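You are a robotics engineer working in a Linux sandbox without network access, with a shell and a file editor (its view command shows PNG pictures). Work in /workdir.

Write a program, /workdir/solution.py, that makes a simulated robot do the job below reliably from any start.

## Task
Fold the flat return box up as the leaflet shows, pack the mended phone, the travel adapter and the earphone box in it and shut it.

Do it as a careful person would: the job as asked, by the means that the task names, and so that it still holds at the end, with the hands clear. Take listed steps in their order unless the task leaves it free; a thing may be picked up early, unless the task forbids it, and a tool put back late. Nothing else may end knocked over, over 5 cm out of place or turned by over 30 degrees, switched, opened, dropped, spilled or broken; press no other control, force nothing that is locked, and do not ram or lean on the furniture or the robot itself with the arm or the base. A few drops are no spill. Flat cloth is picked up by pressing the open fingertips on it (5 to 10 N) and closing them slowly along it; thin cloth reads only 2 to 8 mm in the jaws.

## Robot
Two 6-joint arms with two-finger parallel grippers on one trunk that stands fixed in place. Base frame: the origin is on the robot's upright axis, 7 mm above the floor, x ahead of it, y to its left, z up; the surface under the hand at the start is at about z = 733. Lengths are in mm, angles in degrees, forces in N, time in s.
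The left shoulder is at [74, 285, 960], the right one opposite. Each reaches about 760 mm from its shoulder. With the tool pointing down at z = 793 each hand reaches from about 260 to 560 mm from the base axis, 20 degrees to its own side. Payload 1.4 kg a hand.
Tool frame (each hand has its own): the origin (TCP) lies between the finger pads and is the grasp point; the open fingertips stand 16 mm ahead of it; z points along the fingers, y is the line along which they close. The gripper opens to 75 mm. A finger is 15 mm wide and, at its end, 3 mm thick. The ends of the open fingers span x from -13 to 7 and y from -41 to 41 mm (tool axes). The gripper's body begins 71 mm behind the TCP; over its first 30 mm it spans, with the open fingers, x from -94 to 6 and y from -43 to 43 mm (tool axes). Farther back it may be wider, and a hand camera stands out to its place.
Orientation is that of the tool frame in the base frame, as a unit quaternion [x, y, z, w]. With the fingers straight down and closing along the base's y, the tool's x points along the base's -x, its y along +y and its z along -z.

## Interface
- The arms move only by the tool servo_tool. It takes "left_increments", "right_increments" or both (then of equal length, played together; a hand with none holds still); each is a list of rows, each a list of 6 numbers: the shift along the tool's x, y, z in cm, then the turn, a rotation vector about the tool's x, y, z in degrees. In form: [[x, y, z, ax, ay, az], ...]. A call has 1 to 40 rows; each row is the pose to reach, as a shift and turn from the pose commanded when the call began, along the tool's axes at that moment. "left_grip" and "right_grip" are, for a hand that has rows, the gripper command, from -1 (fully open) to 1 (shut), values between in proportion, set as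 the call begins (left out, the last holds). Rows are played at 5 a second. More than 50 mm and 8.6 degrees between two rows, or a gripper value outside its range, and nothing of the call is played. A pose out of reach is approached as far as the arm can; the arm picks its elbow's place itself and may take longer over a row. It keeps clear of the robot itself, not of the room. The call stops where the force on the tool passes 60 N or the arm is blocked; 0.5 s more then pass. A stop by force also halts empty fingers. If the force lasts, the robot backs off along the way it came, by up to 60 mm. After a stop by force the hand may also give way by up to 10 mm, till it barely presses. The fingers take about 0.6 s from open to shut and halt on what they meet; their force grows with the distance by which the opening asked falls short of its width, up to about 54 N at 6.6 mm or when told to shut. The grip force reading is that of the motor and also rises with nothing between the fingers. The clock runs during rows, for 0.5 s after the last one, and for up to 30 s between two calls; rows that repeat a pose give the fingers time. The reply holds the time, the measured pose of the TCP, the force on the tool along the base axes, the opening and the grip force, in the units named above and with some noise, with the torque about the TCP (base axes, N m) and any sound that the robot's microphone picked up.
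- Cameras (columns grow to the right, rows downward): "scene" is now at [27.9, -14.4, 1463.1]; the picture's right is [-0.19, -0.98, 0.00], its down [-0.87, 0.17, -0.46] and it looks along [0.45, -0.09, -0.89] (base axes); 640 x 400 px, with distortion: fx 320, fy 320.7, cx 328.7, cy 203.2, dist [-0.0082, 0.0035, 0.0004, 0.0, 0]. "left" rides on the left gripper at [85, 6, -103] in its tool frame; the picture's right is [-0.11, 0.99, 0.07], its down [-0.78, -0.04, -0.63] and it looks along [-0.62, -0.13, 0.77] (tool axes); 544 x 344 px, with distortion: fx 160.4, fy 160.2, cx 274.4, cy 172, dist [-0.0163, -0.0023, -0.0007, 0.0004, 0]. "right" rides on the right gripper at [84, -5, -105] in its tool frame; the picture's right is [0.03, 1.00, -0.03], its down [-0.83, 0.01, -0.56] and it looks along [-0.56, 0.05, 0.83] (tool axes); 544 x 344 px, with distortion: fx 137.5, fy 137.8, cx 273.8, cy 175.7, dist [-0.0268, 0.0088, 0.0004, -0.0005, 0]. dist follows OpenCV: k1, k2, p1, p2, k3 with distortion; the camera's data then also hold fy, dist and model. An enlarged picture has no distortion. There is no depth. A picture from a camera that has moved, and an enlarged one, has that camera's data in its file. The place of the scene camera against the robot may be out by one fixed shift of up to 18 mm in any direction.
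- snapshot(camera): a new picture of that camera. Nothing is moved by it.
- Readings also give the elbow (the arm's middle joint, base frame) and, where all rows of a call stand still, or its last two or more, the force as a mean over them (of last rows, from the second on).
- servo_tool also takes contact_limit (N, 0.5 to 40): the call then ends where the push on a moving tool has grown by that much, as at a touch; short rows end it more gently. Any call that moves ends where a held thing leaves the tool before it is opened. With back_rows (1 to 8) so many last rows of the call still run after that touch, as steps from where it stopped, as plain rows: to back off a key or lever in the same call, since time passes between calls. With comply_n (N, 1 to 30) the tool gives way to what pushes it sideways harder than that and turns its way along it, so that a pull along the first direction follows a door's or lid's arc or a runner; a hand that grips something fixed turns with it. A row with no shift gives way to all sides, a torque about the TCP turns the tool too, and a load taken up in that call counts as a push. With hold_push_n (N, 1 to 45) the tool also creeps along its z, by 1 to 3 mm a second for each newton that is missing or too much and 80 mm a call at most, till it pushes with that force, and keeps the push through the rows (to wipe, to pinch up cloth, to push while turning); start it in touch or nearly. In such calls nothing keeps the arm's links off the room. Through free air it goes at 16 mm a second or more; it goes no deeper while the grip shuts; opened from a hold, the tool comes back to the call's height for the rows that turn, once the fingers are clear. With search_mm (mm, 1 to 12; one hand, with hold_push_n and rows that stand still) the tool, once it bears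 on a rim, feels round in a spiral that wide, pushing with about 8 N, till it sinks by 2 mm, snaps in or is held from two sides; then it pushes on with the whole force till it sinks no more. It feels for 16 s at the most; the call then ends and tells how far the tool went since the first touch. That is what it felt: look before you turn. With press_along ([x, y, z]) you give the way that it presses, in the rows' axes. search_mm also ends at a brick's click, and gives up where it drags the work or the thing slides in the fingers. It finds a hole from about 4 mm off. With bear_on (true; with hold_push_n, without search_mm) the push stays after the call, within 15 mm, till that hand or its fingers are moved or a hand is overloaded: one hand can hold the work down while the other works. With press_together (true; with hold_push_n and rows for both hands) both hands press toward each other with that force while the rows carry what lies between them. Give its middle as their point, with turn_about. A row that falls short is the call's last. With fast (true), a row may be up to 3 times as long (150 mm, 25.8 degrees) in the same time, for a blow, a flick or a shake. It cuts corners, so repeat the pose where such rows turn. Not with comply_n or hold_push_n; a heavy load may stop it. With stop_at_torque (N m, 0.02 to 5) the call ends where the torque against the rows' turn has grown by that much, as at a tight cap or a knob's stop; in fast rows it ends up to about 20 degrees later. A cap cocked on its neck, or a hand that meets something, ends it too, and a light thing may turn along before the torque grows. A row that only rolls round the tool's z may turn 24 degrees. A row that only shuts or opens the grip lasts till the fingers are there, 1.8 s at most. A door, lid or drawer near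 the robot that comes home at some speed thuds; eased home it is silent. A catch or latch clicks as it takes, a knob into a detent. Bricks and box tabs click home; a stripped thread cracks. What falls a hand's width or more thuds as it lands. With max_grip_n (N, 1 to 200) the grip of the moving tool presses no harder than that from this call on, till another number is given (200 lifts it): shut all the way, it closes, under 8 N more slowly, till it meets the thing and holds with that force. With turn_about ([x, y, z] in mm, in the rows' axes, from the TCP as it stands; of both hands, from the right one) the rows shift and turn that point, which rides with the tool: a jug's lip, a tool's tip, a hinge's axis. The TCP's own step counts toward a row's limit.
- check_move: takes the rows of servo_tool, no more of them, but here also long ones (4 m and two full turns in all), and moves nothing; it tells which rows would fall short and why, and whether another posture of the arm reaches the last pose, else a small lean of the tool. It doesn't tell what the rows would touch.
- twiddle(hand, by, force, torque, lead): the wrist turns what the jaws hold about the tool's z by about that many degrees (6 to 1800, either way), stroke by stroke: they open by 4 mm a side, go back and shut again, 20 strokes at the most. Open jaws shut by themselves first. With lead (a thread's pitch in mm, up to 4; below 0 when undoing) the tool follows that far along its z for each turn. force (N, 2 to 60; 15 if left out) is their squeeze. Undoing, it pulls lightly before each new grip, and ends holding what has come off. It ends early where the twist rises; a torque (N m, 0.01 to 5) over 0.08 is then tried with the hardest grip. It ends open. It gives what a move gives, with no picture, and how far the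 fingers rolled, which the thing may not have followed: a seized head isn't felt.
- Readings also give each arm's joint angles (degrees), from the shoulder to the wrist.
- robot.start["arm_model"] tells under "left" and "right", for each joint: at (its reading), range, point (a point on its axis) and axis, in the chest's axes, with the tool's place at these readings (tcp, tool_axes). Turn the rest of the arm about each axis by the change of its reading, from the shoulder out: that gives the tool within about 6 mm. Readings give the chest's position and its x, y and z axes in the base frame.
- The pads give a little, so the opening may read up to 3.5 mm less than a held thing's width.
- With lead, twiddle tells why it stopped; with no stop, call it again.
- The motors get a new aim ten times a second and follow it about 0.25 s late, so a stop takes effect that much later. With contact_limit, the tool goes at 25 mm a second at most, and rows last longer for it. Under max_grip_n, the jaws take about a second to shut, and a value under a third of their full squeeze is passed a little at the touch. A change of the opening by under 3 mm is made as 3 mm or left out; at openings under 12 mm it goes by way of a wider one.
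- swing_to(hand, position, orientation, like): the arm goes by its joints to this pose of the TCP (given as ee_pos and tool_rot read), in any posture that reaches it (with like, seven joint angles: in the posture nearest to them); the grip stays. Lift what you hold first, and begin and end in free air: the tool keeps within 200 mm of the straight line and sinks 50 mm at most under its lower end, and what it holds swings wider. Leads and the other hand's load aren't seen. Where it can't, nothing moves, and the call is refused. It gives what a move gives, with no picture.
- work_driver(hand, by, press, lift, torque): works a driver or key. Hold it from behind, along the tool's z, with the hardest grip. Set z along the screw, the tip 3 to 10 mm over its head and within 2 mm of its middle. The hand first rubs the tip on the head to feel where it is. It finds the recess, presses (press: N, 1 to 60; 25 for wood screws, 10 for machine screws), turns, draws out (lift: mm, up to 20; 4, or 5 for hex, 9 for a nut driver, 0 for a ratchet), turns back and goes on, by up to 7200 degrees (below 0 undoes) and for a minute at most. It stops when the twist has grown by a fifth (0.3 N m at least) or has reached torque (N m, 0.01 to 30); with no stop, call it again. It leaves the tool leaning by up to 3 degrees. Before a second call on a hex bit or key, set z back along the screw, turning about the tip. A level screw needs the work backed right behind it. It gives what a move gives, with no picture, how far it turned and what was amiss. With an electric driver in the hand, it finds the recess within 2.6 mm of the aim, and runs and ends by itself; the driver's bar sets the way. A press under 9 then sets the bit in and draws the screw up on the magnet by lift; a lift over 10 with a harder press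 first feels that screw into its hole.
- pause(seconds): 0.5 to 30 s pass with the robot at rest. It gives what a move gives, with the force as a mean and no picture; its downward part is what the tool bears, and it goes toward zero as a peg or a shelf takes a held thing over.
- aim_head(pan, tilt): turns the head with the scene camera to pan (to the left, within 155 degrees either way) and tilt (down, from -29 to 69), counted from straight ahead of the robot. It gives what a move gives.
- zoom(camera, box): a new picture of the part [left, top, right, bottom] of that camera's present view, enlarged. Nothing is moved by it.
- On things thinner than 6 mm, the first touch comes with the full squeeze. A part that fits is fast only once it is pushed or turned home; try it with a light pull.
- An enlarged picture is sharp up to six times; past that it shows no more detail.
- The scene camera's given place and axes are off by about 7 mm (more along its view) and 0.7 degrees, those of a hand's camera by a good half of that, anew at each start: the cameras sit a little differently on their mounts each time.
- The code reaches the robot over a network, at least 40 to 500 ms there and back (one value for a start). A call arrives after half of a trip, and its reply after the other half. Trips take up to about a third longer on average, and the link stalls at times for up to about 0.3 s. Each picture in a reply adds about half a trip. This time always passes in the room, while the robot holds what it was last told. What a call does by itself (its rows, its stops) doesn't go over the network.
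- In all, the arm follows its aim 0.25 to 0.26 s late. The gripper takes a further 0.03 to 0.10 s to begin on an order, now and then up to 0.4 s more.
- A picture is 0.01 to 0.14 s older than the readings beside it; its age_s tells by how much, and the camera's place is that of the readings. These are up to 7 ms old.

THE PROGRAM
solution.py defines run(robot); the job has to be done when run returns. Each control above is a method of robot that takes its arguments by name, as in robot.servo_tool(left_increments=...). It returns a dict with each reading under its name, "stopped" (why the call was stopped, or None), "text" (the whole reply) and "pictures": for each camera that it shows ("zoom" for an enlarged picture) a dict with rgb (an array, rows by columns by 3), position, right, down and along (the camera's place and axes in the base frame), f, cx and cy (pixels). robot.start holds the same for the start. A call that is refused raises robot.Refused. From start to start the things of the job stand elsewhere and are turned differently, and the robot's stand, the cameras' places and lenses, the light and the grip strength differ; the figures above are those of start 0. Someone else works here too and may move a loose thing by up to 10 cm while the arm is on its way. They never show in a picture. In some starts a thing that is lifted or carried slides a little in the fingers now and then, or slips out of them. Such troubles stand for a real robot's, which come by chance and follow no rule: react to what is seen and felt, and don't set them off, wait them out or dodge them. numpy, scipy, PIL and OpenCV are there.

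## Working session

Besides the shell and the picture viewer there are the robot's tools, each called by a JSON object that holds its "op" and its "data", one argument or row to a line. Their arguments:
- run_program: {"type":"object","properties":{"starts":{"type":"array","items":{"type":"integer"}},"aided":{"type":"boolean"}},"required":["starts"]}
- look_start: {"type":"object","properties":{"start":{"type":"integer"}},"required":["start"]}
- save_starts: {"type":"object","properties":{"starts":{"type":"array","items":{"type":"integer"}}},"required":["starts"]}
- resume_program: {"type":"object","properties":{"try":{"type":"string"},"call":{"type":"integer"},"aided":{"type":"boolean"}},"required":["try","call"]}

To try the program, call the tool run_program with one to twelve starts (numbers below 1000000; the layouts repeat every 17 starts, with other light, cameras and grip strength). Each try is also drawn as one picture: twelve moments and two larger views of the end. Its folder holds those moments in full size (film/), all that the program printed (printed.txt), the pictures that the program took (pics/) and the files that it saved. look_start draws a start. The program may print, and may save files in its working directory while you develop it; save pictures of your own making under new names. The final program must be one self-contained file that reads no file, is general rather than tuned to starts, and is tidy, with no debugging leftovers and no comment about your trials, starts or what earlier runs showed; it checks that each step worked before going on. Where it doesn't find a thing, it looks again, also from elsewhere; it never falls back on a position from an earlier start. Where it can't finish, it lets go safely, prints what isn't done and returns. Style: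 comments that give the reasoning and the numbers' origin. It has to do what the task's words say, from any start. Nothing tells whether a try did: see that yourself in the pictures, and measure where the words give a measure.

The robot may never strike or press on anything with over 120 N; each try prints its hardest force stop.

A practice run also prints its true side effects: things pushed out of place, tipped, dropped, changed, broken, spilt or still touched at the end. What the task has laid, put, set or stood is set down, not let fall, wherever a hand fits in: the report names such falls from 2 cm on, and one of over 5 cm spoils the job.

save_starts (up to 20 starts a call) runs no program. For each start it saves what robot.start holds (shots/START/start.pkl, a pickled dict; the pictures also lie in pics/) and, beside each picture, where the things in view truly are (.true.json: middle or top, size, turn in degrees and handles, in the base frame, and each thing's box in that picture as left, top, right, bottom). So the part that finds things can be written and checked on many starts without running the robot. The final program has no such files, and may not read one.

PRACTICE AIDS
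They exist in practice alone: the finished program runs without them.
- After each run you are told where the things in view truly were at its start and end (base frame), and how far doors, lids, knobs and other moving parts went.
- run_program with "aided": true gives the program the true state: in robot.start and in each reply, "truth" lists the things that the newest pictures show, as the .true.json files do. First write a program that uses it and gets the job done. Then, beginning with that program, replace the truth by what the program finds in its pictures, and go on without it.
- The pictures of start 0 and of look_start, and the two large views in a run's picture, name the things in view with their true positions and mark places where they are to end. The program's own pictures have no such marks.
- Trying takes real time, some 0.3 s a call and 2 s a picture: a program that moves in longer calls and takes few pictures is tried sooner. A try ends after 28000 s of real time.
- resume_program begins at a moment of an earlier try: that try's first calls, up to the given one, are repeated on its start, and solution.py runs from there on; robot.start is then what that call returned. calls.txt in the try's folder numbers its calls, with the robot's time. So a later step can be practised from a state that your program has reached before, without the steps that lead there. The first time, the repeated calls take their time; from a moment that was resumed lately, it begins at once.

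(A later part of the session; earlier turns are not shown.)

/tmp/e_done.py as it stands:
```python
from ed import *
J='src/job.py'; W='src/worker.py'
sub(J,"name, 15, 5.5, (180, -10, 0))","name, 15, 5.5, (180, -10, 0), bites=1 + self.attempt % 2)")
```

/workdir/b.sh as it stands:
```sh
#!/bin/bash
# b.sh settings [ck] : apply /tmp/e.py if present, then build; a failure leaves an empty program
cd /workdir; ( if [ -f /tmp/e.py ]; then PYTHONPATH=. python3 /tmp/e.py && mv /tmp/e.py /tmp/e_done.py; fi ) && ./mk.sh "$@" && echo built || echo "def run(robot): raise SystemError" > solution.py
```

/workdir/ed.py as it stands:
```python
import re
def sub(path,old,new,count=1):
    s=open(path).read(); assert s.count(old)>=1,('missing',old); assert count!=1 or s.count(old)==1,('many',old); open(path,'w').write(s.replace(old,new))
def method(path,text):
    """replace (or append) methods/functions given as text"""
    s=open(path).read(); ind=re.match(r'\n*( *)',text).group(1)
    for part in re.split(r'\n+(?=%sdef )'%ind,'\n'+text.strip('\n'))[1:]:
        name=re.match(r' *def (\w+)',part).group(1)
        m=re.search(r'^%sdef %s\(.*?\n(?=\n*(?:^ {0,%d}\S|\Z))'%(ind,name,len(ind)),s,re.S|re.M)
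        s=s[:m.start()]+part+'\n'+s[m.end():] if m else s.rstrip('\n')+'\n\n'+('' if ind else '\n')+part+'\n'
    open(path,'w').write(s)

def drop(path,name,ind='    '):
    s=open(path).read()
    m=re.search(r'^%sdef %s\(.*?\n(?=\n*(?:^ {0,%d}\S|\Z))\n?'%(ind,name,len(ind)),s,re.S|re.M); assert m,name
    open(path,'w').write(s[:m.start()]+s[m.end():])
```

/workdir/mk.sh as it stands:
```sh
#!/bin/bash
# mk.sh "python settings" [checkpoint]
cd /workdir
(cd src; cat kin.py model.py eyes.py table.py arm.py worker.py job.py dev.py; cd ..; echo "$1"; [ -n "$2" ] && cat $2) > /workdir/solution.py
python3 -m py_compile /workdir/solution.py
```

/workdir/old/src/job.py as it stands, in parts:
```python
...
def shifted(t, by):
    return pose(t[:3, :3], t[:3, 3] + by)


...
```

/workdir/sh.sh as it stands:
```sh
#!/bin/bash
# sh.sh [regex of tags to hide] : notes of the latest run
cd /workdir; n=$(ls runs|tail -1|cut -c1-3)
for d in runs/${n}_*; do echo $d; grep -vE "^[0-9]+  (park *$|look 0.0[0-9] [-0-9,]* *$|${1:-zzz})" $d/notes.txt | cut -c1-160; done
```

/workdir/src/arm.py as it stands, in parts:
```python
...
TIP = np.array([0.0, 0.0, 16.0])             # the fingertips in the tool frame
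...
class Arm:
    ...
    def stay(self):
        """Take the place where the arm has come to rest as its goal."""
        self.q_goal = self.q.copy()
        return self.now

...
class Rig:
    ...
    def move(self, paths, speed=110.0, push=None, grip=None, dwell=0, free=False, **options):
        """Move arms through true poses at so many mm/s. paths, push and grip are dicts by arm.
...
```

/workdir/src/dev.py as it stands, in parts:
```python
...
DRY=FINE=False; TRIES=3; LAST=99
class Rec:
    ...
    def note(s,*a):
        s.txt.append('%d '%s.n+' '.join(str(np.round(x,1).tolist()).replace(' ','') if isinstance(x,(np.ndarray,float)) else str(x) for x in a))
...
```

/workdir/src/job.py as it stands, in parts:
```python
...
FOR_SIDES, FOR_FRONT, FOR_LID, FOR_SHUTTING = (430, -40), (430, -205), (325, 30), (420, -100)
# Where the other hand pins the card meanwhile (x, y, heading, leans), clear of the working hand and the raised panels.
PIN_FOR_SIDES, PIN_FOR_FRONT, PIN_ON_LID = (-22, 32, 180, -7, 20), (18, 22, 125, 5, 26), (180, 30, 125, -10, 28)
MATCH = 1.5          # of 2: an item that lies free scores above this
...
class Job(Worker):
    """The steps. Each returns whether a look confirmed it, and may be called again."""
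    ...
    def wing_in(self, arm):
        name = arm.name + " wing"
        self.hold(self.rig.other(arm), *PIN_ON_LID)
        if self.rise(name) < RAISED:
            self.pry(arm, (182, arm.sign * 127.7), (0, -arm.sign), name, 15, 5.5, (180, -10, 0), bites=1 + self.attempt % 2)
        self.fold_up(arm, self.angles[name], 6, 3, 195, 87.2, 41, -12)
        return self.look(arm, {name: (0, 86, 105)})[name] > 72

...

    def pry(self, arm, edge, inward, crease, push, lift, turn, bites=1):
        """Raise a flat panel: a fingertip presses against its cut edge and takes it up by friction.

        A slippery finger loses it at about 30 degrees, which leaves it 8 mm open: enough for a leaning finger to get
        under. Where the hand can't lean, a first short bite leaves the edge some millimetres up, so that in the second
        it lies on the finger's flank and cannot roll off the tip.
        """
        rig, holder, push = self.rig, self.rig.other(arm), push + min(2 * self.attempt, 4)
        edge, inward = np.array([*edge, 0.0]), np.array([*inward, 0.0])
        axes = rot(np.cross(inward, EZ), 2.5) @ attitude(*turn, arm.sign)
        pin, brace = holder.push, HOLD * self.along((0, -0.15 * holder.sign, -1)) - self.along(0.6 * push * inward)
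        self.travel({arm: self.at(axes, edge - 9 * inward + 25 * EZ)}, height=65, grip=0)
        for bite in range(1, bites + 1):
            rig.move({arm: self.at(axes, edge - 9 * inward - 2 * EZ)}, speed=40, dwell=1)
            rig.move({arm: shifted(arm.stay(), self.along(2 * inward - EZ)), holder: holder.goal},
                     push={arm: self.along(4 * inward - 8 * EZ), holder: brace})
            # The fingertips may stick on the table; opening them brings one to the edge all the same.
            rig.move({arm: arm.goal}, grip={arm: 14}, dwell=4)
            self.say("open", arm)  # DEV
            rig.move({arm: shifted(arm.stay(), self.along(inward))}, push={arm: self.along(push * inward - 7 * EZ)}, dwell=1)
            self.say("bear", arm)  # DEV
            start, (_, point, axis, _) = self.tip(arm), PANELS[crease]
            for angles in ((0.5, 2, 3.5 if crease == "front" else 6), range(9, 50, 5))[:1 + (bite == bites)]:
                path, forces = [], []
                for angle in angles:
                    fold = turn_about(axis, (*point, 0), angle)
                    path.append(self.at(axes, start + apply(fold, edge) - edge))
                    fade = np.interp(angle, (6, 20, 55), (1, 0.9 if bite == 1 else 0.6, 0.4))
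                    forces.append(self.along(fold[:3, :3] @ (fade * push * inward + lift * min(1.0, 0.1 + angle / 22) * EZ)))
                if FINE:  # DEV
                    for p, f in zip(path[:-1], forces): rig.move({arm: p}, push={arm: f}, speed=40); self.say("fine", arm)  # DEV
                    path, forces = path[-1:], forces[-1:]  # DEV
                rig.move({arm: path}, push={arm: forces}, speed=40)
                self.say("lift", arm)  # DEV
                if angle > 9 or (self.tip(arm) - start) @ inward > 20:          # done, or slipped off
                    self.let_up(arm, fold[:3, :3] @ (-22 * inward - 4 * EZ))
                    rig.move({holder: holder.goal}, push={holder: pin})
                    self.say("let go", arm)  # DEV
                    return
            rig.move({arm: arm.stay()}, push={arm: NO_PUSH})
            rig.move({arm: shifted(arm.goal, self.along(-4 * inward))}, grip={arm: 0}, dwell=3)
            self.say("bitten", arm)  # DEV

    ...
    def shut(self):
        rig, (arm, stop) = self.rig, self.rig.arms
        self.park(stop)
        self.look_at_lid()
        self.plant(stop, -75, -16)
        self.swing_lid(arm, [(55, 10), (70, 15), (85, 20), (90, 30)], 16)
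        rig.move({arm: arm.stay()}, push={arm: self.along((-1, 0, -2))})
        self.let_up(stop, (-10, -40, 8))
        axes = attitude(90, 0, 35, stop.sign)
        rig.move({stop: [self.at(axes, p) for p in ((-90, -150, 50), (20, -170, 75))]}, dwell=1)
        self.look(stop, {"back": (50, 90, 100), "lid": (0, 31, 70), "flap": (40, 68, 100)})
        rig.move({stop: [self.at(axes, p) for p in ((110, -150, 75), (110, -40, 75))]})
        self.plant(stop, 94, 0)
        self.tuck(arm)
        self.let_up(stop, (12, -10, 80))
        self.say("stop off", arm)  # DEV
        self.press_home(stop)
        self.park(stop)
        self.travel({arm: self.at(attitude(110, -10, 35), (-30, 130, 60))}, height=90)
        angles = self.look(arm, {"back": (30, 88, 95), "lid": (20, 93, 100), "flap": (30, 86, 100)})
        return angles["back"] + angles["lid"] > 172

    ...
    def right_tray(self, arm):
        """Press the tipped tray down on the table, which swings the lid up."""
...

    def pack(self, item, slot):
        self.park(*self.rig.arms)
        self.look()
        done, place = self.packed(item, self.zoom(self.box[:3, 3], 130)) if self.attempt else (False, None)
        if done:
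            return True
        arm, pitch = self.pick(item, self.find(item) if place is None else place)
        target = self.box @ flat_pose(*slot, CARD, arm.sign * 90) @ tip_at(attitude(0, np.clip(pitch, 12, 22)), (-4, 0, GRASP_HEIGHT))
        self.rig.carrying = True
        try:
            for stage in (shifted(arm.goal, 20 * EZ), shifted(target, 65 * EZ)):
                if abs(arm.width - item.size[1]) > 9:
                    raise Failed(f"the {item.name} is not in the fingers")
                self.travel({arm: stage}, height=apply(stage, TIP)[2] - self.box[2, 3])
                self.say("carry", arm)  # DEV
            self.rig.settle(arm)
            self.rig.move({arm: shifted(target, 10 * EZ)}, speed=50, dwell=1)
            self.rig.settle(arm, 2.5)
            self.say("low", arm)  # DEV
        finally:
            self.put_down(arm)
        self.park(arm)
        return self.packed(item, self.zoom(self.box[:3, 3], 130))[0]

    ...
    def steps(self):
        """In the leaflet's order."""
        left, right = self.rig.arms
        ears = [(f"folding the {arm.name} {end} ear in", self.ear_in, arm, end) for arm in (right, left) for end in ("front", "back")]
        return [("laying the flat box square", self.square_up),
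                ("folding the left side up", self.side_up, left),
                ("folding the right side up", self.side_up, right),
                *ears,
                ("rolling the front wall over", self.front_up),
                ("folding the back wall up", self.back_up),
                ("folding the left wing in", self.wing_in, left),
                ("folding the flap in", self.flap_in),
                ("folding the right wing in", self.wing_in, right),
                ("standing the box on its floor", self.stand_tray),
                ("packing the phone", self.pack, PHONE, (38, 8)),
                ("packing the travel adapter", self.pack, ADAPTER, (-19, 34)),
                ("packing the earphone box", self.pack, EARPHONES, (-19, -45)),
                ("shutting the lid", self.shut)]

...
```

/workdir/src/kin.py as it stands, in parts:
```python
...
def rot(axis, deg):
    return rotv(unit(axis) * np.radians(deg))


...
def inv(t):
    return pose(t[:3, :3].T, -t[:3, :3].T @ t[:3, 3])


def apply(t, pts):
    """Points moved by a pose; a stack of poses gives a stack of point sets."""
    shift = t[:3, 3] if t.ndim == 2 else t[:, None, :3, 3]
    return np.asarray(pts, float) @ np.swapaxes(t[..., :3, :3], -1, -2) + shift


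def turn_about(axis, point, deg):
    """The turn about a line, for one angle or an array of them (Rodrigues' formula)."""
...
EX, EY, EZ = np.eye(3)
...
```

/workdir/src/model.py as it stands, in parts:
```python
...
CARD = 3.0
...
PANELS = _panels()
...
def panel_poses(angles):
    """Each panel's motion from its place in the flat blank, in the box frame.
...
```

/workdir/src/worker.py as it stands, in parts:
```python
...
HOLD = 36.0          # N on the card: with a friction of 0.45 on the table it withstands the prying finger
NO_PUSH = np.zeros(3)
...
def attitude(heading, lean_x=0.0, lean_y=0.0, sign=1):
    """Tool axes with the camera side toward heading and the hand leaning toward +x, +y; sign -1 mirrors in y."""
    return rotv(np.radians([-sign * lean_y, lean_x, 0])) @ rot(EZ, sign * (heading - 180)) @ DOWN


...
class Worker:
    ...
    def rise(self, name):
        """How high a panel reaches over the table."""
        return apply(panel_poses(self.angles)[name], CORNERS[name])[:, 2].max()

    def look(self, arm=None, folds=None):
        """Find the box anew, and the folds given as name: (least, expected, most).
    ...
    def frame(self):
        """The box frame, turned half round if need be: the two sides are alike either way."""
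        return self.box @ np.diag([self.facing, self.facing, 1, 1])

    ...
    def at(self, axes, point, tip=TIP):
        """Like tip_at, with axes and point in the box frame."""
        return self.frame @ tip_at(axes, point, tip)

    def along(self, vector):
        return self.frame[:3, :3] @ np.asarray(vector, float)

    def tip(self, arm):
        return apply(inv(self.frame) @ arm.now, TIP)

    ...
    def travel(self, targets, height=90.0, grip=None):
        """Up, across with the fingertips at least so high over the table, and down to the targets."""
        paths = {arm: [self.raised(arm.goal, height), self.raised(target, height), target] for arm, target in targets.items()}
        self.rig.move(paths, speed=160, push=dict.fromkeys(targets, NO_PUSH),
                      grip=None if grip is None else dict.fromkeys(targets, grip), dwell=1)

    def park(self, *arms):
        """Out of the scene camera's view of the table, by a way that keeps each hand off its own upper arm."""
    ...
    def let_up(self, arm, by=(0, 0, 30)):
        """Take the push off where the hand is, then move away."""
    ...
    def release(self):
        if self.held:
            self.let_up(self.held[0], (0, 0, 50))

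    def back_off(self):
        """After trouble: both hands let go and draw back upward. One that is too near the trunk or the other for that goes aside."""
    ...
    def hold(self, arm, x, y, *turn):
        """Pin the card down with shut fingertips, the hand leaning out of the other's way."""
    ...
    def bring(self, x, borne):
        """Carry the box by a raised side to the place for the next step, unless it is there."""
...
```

```bash
cd /workdir; ./sh.sh "free"
```

```text
runs/072_start21
272  # 9 wing_in 324,-4,-1
272 TEST 15 5.5 12 36
277  bear 2.5 l 179,132,0 F -2,17,11 w13 
277  h r 168,-27,-4 F 2,-10,29 
278  lift 12.9 l 180,132,2 F 4,15,0 w13 lw=5 
279  lift 13.2 l 180,131,6 F 2,15,-1 w13 lw=11 
281  let go l 177,153,12 F 3,0,0 w14 lw=0 
281 TEST 18 5.5 12 42
286  bear 2.6 l 179,131,0 F -5,19,9 w13 
286  h r 167,-27,-5 F 1,-11,36 
287  lift 13.0 l 180,131,2 F 2,17,0 w13 lw=5 
288  lift 13.2 l 180,130,4 F 0,19,0 w13 lw=8 
290  let go l 175,153,11 F 1,0,0 w14 lw=0 
290 TEST 21 6 0 45
295 STOP None ['row 5 (row 5: the arm would meet the other arm; short by 4.0 mm and 1.0 degrees)']
296 STOP stopped in row 2 (left hand): the arm was blocked (hand on something outside); the commanded pose is now the measured one []
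303  hold r 168,-29,-4 F 1,-9,28 
304 TEST 21 6 12 45
309  bear 2.9 l 178,129,0 F -2,21,11 w13 
309  h r 167,-26,-5 F 1,-13,38 
310 STOP None ['row 1 (row 1: the arm would meet the other arm; short by 33.0 mm and 4.0 degrees)']
318  hold r 168,-31,-5 F 1,-7,29 BOX -11,1,0 
319 LOOK! 0.13 -5,0,0
320 LOOK! 0.01 -5,0,-1
320 AGAIN wing_in it did not hold
320 GAVE UP 9 folding the left wing in
322  park BOX 5,0,1 
323  end BOX 5,0,1 
```

```bash
cd /workdir; cat > /tmp/e.py <<'EOF'
from ed import *
J='src/job.py'; W='src/worker.py'
sub(J,"name, 15, 5.5, (180, -10, 0), bites=1 + self.attempt % 2)","name, 16, 5.5, (180, -10, 0))")
sub(J,"""PIN_FOR_SIDES, PIN_FOR_FRONT, PIN_ON_LID = (-22, 32, 180, -7, 20), (18, 22, 125, 5, 26), (180, 30, 125, -10, 28)""",
"""PIN_FOR_SIDES, PIN_FOR_FRONT = (-22, 32, 180, -7, 20), (18, 22, 125, 5, 26)
PIN_FOR_WINGS, PIN_FOR_FLAP = (180, 30, 125, -10, 28), (-10, 20, 95, 0, 30)""")
sub(J,"PIN_ON_LID","PIN_FOR_WINGS",0)
method(J,'''    def pry(self, arm, edge, inward, crease, push, lift, turn, bites=1):
        """Raise a flat panel: a fingertip presses against its cut edge and takes it up by friction.

        The finger's flank overhangs by 15 degrees, so the hand leans back as soon as the edge is off the table. Where it
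        can't, a first short bite leaves the edge some millimetres up, so that in the second it cannot roll off the tip.
        """
        rig, holder, push = self.rig, self.rig.other(arm), push + min(self.attempt, 2)
        edge, inward = np.array([*edge, 0.0]), np.array([*inward, 0.0])
        axes = rot(np.cross(inward, EZ), 2.5) @ attitude(*turn, arm.sign)
        corner = TIP + (0, 9.5 * np.sign(axes[:, 1] @ inward), 0)
        pin, brace = holder.push, HOLD * self.along((0, -0.15 * holder.sign, -1)) - self.along(0.6 * push * inward)
        self.travel({arm: self.at(axes, edge - 9 * inward + 25 * EZ)}, height=65, grip=0)
        for bite in range(1, bites + 1):
            rig.move({arm: self.at(axes, edge - 9 * inward - 2 * EZ)}, speed=40, dwell=1)
            rig.move({arm: shifted(arm.stay(), self.along(2 * inward - EZ)), holder: holder.goal},
                     push={arm: self.along(4 * inward - 8 * EZ), holder: brace})
            # The fingertips may stick on the table; opening them brings one to the edge all the same.
            rig.move({arm: arm.goal}, grip={arm: 14}, dwell=4)
            self.say("open", arm)  # DEV
            rig.move({arm: shifted(arm.stay(), self.along(inward))}, push={arm: self.along(push * inward - 7 * EZ)}, dwell=1)
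            self.say("bear", arm)  # DEV
            start, (_, point, axis, _) = self.tip(arm) + axes @ (corner - TIP), PANELS[crease]
            for angles in ((0.5, 2, 3.5 if bites > 1 else 6), range(9, 50, 5))[:1 + (bite == bites)]:
                path, forces = [], []
                for angle in angles:
                    fold = turn_about(axis, (*point, 0), angle)
                    lean = rot(np.cross(inward, EZ), min(2 * angle, 12) * (bites == 1))
                    path.append(self.at(lean @ axes, start + apply(fold, edge) - edge, corner))
                    # The push turns less than the path: it would hold down a short panel that lags behind.
                    fade = np.interp(angle, (6, 20, 55), (1, 1, 0.7) if bite == 1 else (1, 0.6, 0.4))
                    force = fade * push * inward + lift * min(1.0, 0.1 + angle / 22) * EZ
                    forces.append(self.along(rot(axis, angle * (0.5 if bites == 1 else 1)) @ force))
                if FINE:  # DEV
                    for p, f in zip(path[:-1], forces): rig.move({arm: p}, push={arm: f}, speed=40); self.say("fine", arm)  # DEV
                    path, forces = path[-1:], forces[-1:]  # DEV
                rig.move({arm: path}, push={arm: forces}, speed=40)
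                self.say("lift", arm)  # DEV
                if angle > 9 or (self.tip(arm) - start) @ inward > 12:          # done, or slipped off
                    # Back along the arc, since the panel follows the finger.
                    self.let_up(arm, -22 * inward + 12 * EZ)
                    rig.move({holder: holder.goal}, push={holder: pin})
                    self.say("let go", arm)  # DEV
                    return
            rig.move({arm: arm.stay()}, push={arm: NO_PUSH})
            rig.move({arm: shifted(arm.goal, self.along(-4 * inward))}, grip={arm: 0}, dwell=3)
            self.say("bitten", arm)  # DEV

    def flap_in(self):
        arm, holder = self.rig.arms
        self.bring(*FOR_LID)
        self.hold(holder, *PIN_FOR_FLAP)
        self.look_at_lid(self.angles["flap"])
        self.fold_flap(arm)
        angles = self.look_at_lid(55)
        return angles["flap"] > 42

    def look_at_lid(self, flap):
        """The left hand's camera sees the open lid in profile."""
        arm = self.rig.left
        self.travel({arm: self.at(attitude(100, 0, 25), (60, 150, 110))}, height=max(110, self.tip(arm)[2]), grip=0)
        return self.look(arm, {"rock": (0, 0, 60), "back": (0, 42, 95), "lid": (-15, self.angles["lid"], 100), "flap": (-10, flap, 100)})

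    def stand_tray(self):
        arm, other = self.rig.arms
        self.release()
        self.park(other)
        self.right_tray(arm)
        self.angles.update(back=self.angles["back"] + self.angles["rock"], rock=0.0)
        self.let_up(arm, (0, 0, 70))
        angles = self.look_at_lid(0)
        return angles["rock"] < 8 and angles["back"] > 25

    def fold_flap(self, arm):
        """Draw the lid up with the far finger, take the flap in the jaws and tip it toward the tray while the lid goes down."""
        rig, s = self.rig, arm.sign

        def flap(slope, fold):
            return self.box @ panel_poses({"back": slope, "flap": fold})["flap"]

        def hook(slope, away=0.0):
            end = apply(inv(self.box) @ flap(slope, self.angles["flap"]), (293.5, s * 25, 0))
            return self.at(attitude(90, -8, 25, s), end + away * EX, (0, s * 32, -4))
        slope = self.angles["back"] + 0.75 * self.angles["lid"]
        self.travel({arm: hook(slope, 14)}, height=self.rise("flap") + 35, grip=64)
        self.say("behind flap", arm)  # DEV
        slopes = np.linspace(slope, 68, 5)
        rig.move({arm: [hook(a, -2) for a in slopes]}, push={arm: [self.along(rot(-EY, a) @ (-3, 0, 1)) for a in slopes]}, speed=50, dwell=1)
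        self.say("lid up", arm)  # DEV
        if DRY: self.angles.update(back=75, flap=23)  # DEV
        held = inv(flap(75, 23)) @ self.at(attitude(90, -8, 25, s), apply(inv(self.box) @ flap(75, 23), (263, s * 17, CARD / 2)))
        rig.move({arm: flap(75, 23) @ held}, push={arm: NO_PUSH}, grip={arm: 30}, speed=30, dwell=2)
        rig.move({arm: arm.goal}, grip={arm: 0}, dwell=5, max_grip_n=30)
        self.say("pinch", arm)  # DEV
        # A slight pull keeps the crease between back wall and lid straight.
        bends = [(68, 36), (60, 50), (52, 66), (44, 82), (38, 96), (34, 108)]
        rig.move({arm: [flap(*b) @ held for b in bends]}, push={arm: [self.along(rot(-EY, b[0]) @ (3, 0, -1)) for b in bends]}, speed=60, dwell=10)
        self.say("flap", arm)  # DEV
        if DRY: self.angles.update(back=43, flap=55)  # DEV
        rig.move({arm: [flap(*b) @ held for b in ((40, 85), (44, 60))]}, push={arm: NO_PUSH}, speed=60)
        rig.move({arm: arm.goal}, grip={arm: 40}, dwell=3, max_grip_n=200)
        self.let_up(arm, (-8, 10, 65))
        self.say("flap free", arm)  # DEV
''')
sub(J,"""                ("folding the flap in", self.flap_in),
                ("folding the right wing in", self.wing_in, right),
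                ("standing the box on its floor", self.stand_tray),
""","""                ("folding the right wing in", self.wing_in, right),
                ("standing the box on its floor", self.stand_tray),
                ("folding the flap in", self.flap_in),
""")
sub(J,"""    def pack(self, item, slot):
""","""    def pack(self, item, slot):
        self.bring(*FOR_SHUTTING)
        self.release()
""")
sub(J,"""        self.park(stop)
        self.look_at_lid()""","""        self.park(stop)
        self.look_at_lid(self.angles["flap"])""")
EOF
./b.sh "TRIES=2" runs/070_start21/ck_09_272.txt
```

```text
built
```

{"op": "resume_program", "data": {
  "try": "070_start21",
  "call": 272,
  "aided": true
}}

```text
start 21: the program ran to its end; ended at 641 s after 35 calls; force stops 0; side effects: none; picture: runs/073_start21/film.png
truly, at the start (base frame, mm): flat return box middle [418.0, -38.0, 739.0], turned -88.0 degrees; mended phone middle [517.0, 209.0, 746.0], turned -16.0 degrees; flat return box inside top [419.0, -38.0, 741.0], turned -88.0 degrees; travel adapter middle [469.0, -274.0, 749.0], turned 77.0 degrees; earphone box middle [380.0, -263.0, 748.0], turned -22.0 degrees; flat return box left front ear middle [316.0, 74.0, 739.0], turned to -0.0 degrees (shut 90.0, open 0.0); flat return box inner wall middle [266.0, -43.0, 739.0], turned to -0.0 degrees (shut 90.0, open 0.0); flat return box wall top middle [294.0, -42.0, 739.0], turned to -0.0 degrees (shut 90.0, open 0.0); flat return box front wall middle [322.0, -41.0, 739.0], turned to -0.0 degrees (shut 90.0, open 0.0); flat return box left side middle [414.0, 78.0, 739.0], turned to 0.0 degrees (shut 90.0, open 0.0); flat return box right front ear middle [324.0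, -157.0, 739.0], turned to -0.0 degrees (shut 90.0, open 0.0); flat return box right side middle [422.0, -154.0, 739.0], turned to 0.0 degrees (shut 90.0, open 0.0); flat return box left back ear middle [509.0, 81.0, 739.0], turned to 0.0 degrees (shut 90.0, open 0.0); blue charging lead middle [332.0, 285.0, 740.0]; narrow blue plug middle [436.0, 229.0, 742.0], turned -77.0 degrees; flat return box back wall middle [514.0, -35.0, 739.0], turned to -0.0 degrees (shut 90.0, open 0.0)
truly, at the end (base frame, mm): flat return box middle [341.0, 3.0, 786.0], turned -91.0 degrees; mended phone middle [517.0, 209.0, 746.0], turned -16.0 degrees; travel adapter middle [469.0, -274.0, 749.0], turned 77.0 degrees; earphone box middle [380.0, -263.0, 748.0], turned -22.0 degrees; blue charging lead middle [332.0, 285.0, 740.0]; green charging lead middle [353.0, 463.0, 740.0]; narrow green plug middle [426.0, 401.0, 742.0], turned -122.0 degrees; wide blue plug middle [431.0, 330.0, 742.0], turned -89.0 degrees; wide green plug middle [474.0, 462.0, 742.0], turned -86.0 degrees; narrow blue plug middle [436.0, 229.0, 742.0], turned -77.0 degrees; flat return box right side middle [355.0, -89.0, 805.0], turned to 89.3 degrees (shut 90.0, open 0.0); flat return box right front ear middle [304.0, -58.0, 850.0], turned to 89.6 degrees (shut 90.0, open 0.0); flat return box left side middle [359.0, 94.0, 805.0], turned to 90.1 degrees (shut 90.0, open 0.0); flat return box right back ear middle [409.0, -62.0, 759.0], turned to 86.4 degrees (shut 90.0, open 0.0); flat return box wall top middle [321.0, 4.0, 868.0], turned to 90.3 degrees (shut 90.0, open 0.0); flat return box front wall middle [303.0, 4.0, 852.0], turned to 89.4 degrees (shut 90.0, open 0.0)
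truly, parts that move: flat return box left front ear turns from 90 (shut) to 0 (open) degrees: -0 at the start, -0 to -0 on the way, -0 at the end; flat return box inner wall turns from 90 (shut) to 0 (open) degrees: -0 at the start, -0 to 88.9 on the way, 88.9 at the end; flat return box wall top turns from 90 (shut) to 0 (open) degrees: -0 at the start, -0 to 90.3 on the way, 90.3 at the end; flat return box front wall turns from 90 (shut) to 0 (open) degrees: -0 at the start, -0 to 89.4 on the way, 89.4 at the end; flat return box left side turns from 90 (shut) to 0 (open) degrees: 0 at the start, 0 to 90.1 on the way, 90.1 at the end; flat return box right front ear turns from 90 (shut) to 0 (open) degrees: -0 at the start, -0 to 89.6 on the way, 89.6 at the end; flat return box right side turns from 90 (shut) to 0 (open) degrees: 0 at the start, 0 to 89.3 on the way, 89.3 at the end; flat return box left back ear turns from 90 (shut) to 0 (open) degrees: 0 at the start, 0 to 86.6 on the way, 86.3 at the end
```

```bash
cd /workdir; ./sh.sh "open|bear|hold"
```

```text
runs/073_start21
272  # 9 wing_in 324,-4,-1
278  lift l 180,132,2 F 4,16,0 w13 lw=5 
279  lift l 174,34,56 F 1,-1,0 w14 lw=0 
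280 STOP None ['row 1 (row 1: the arm would meet the other arm; short by 39.0 mm and 7.0 degrees)']
280 AT wing_in:1126 pry:1194 let_up:986 move:747 play:716
285 ANCHOR REFUSED
286 STOP None ['row 1 (row 1: the arm would meet the other arm; short by 77.0 mm and 13.0 degrees)']
290 AGAIN wing_in a move was cut short: out of reach
294 LOOK! 0.09 -6,0,0
300 STOP stopped in row 5 (left hand): the arm was blocked; the commanded pose is now the measured one []
300 AT wing_in:1126 pry:1190 move:747 play:716
305 AGAIN wing_in a move was cut short: stopped in row 5 (left hand): the arm was blocked; the commanded pose is now the measured one
305 GAVE UP 9 folding the left wing in
306  park BOX 6,0,0 
307  end BOX 6,0,0 
```

```bash
cd /workdir; cat > exp/mu.py <<'EOF'
def probe(self):
    arm=self.rig.left; rig=self.rig; axes=attitude(180,0,5)
    self.travel({arm:self.at(axes,(-30,165,20))}); rig.move({arm:self.at(axes,(-30,165,-1))},speed=40,dwell=1)
    rig.move({arm:arm.stay()},push={arm:-14*EZ},dwell=1); g=arm.goal; p0=self.tip(arm); out=[]
    for f in (4,6,8,10,12,14,17):
        rig.move({arm:g},push={arm:self.along((f,0,-14))},dwell=1); F=self.frame[:3,:3].T@arm.force; out.append('%.2f/%.0f'%(-F[0]/F[2],(self.tip(arm)-p0)[0]))
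        if (self.tip(arm)-p0)[0]>12: break
    self.robot.note('MU',*out); self.let_up(arm,(0,0,80))
_s=Job.side_up
def side_up(self,arm):
    if arm.sign>0 and not self.attempt:
        try: probe(self)
        except Failed: self.back_off()
    return _s(self,arm)
Job.side_up=side_up
EOF
./b.sh "$(cat exp/mu.py)
LAST=2"
```

```text
built
```

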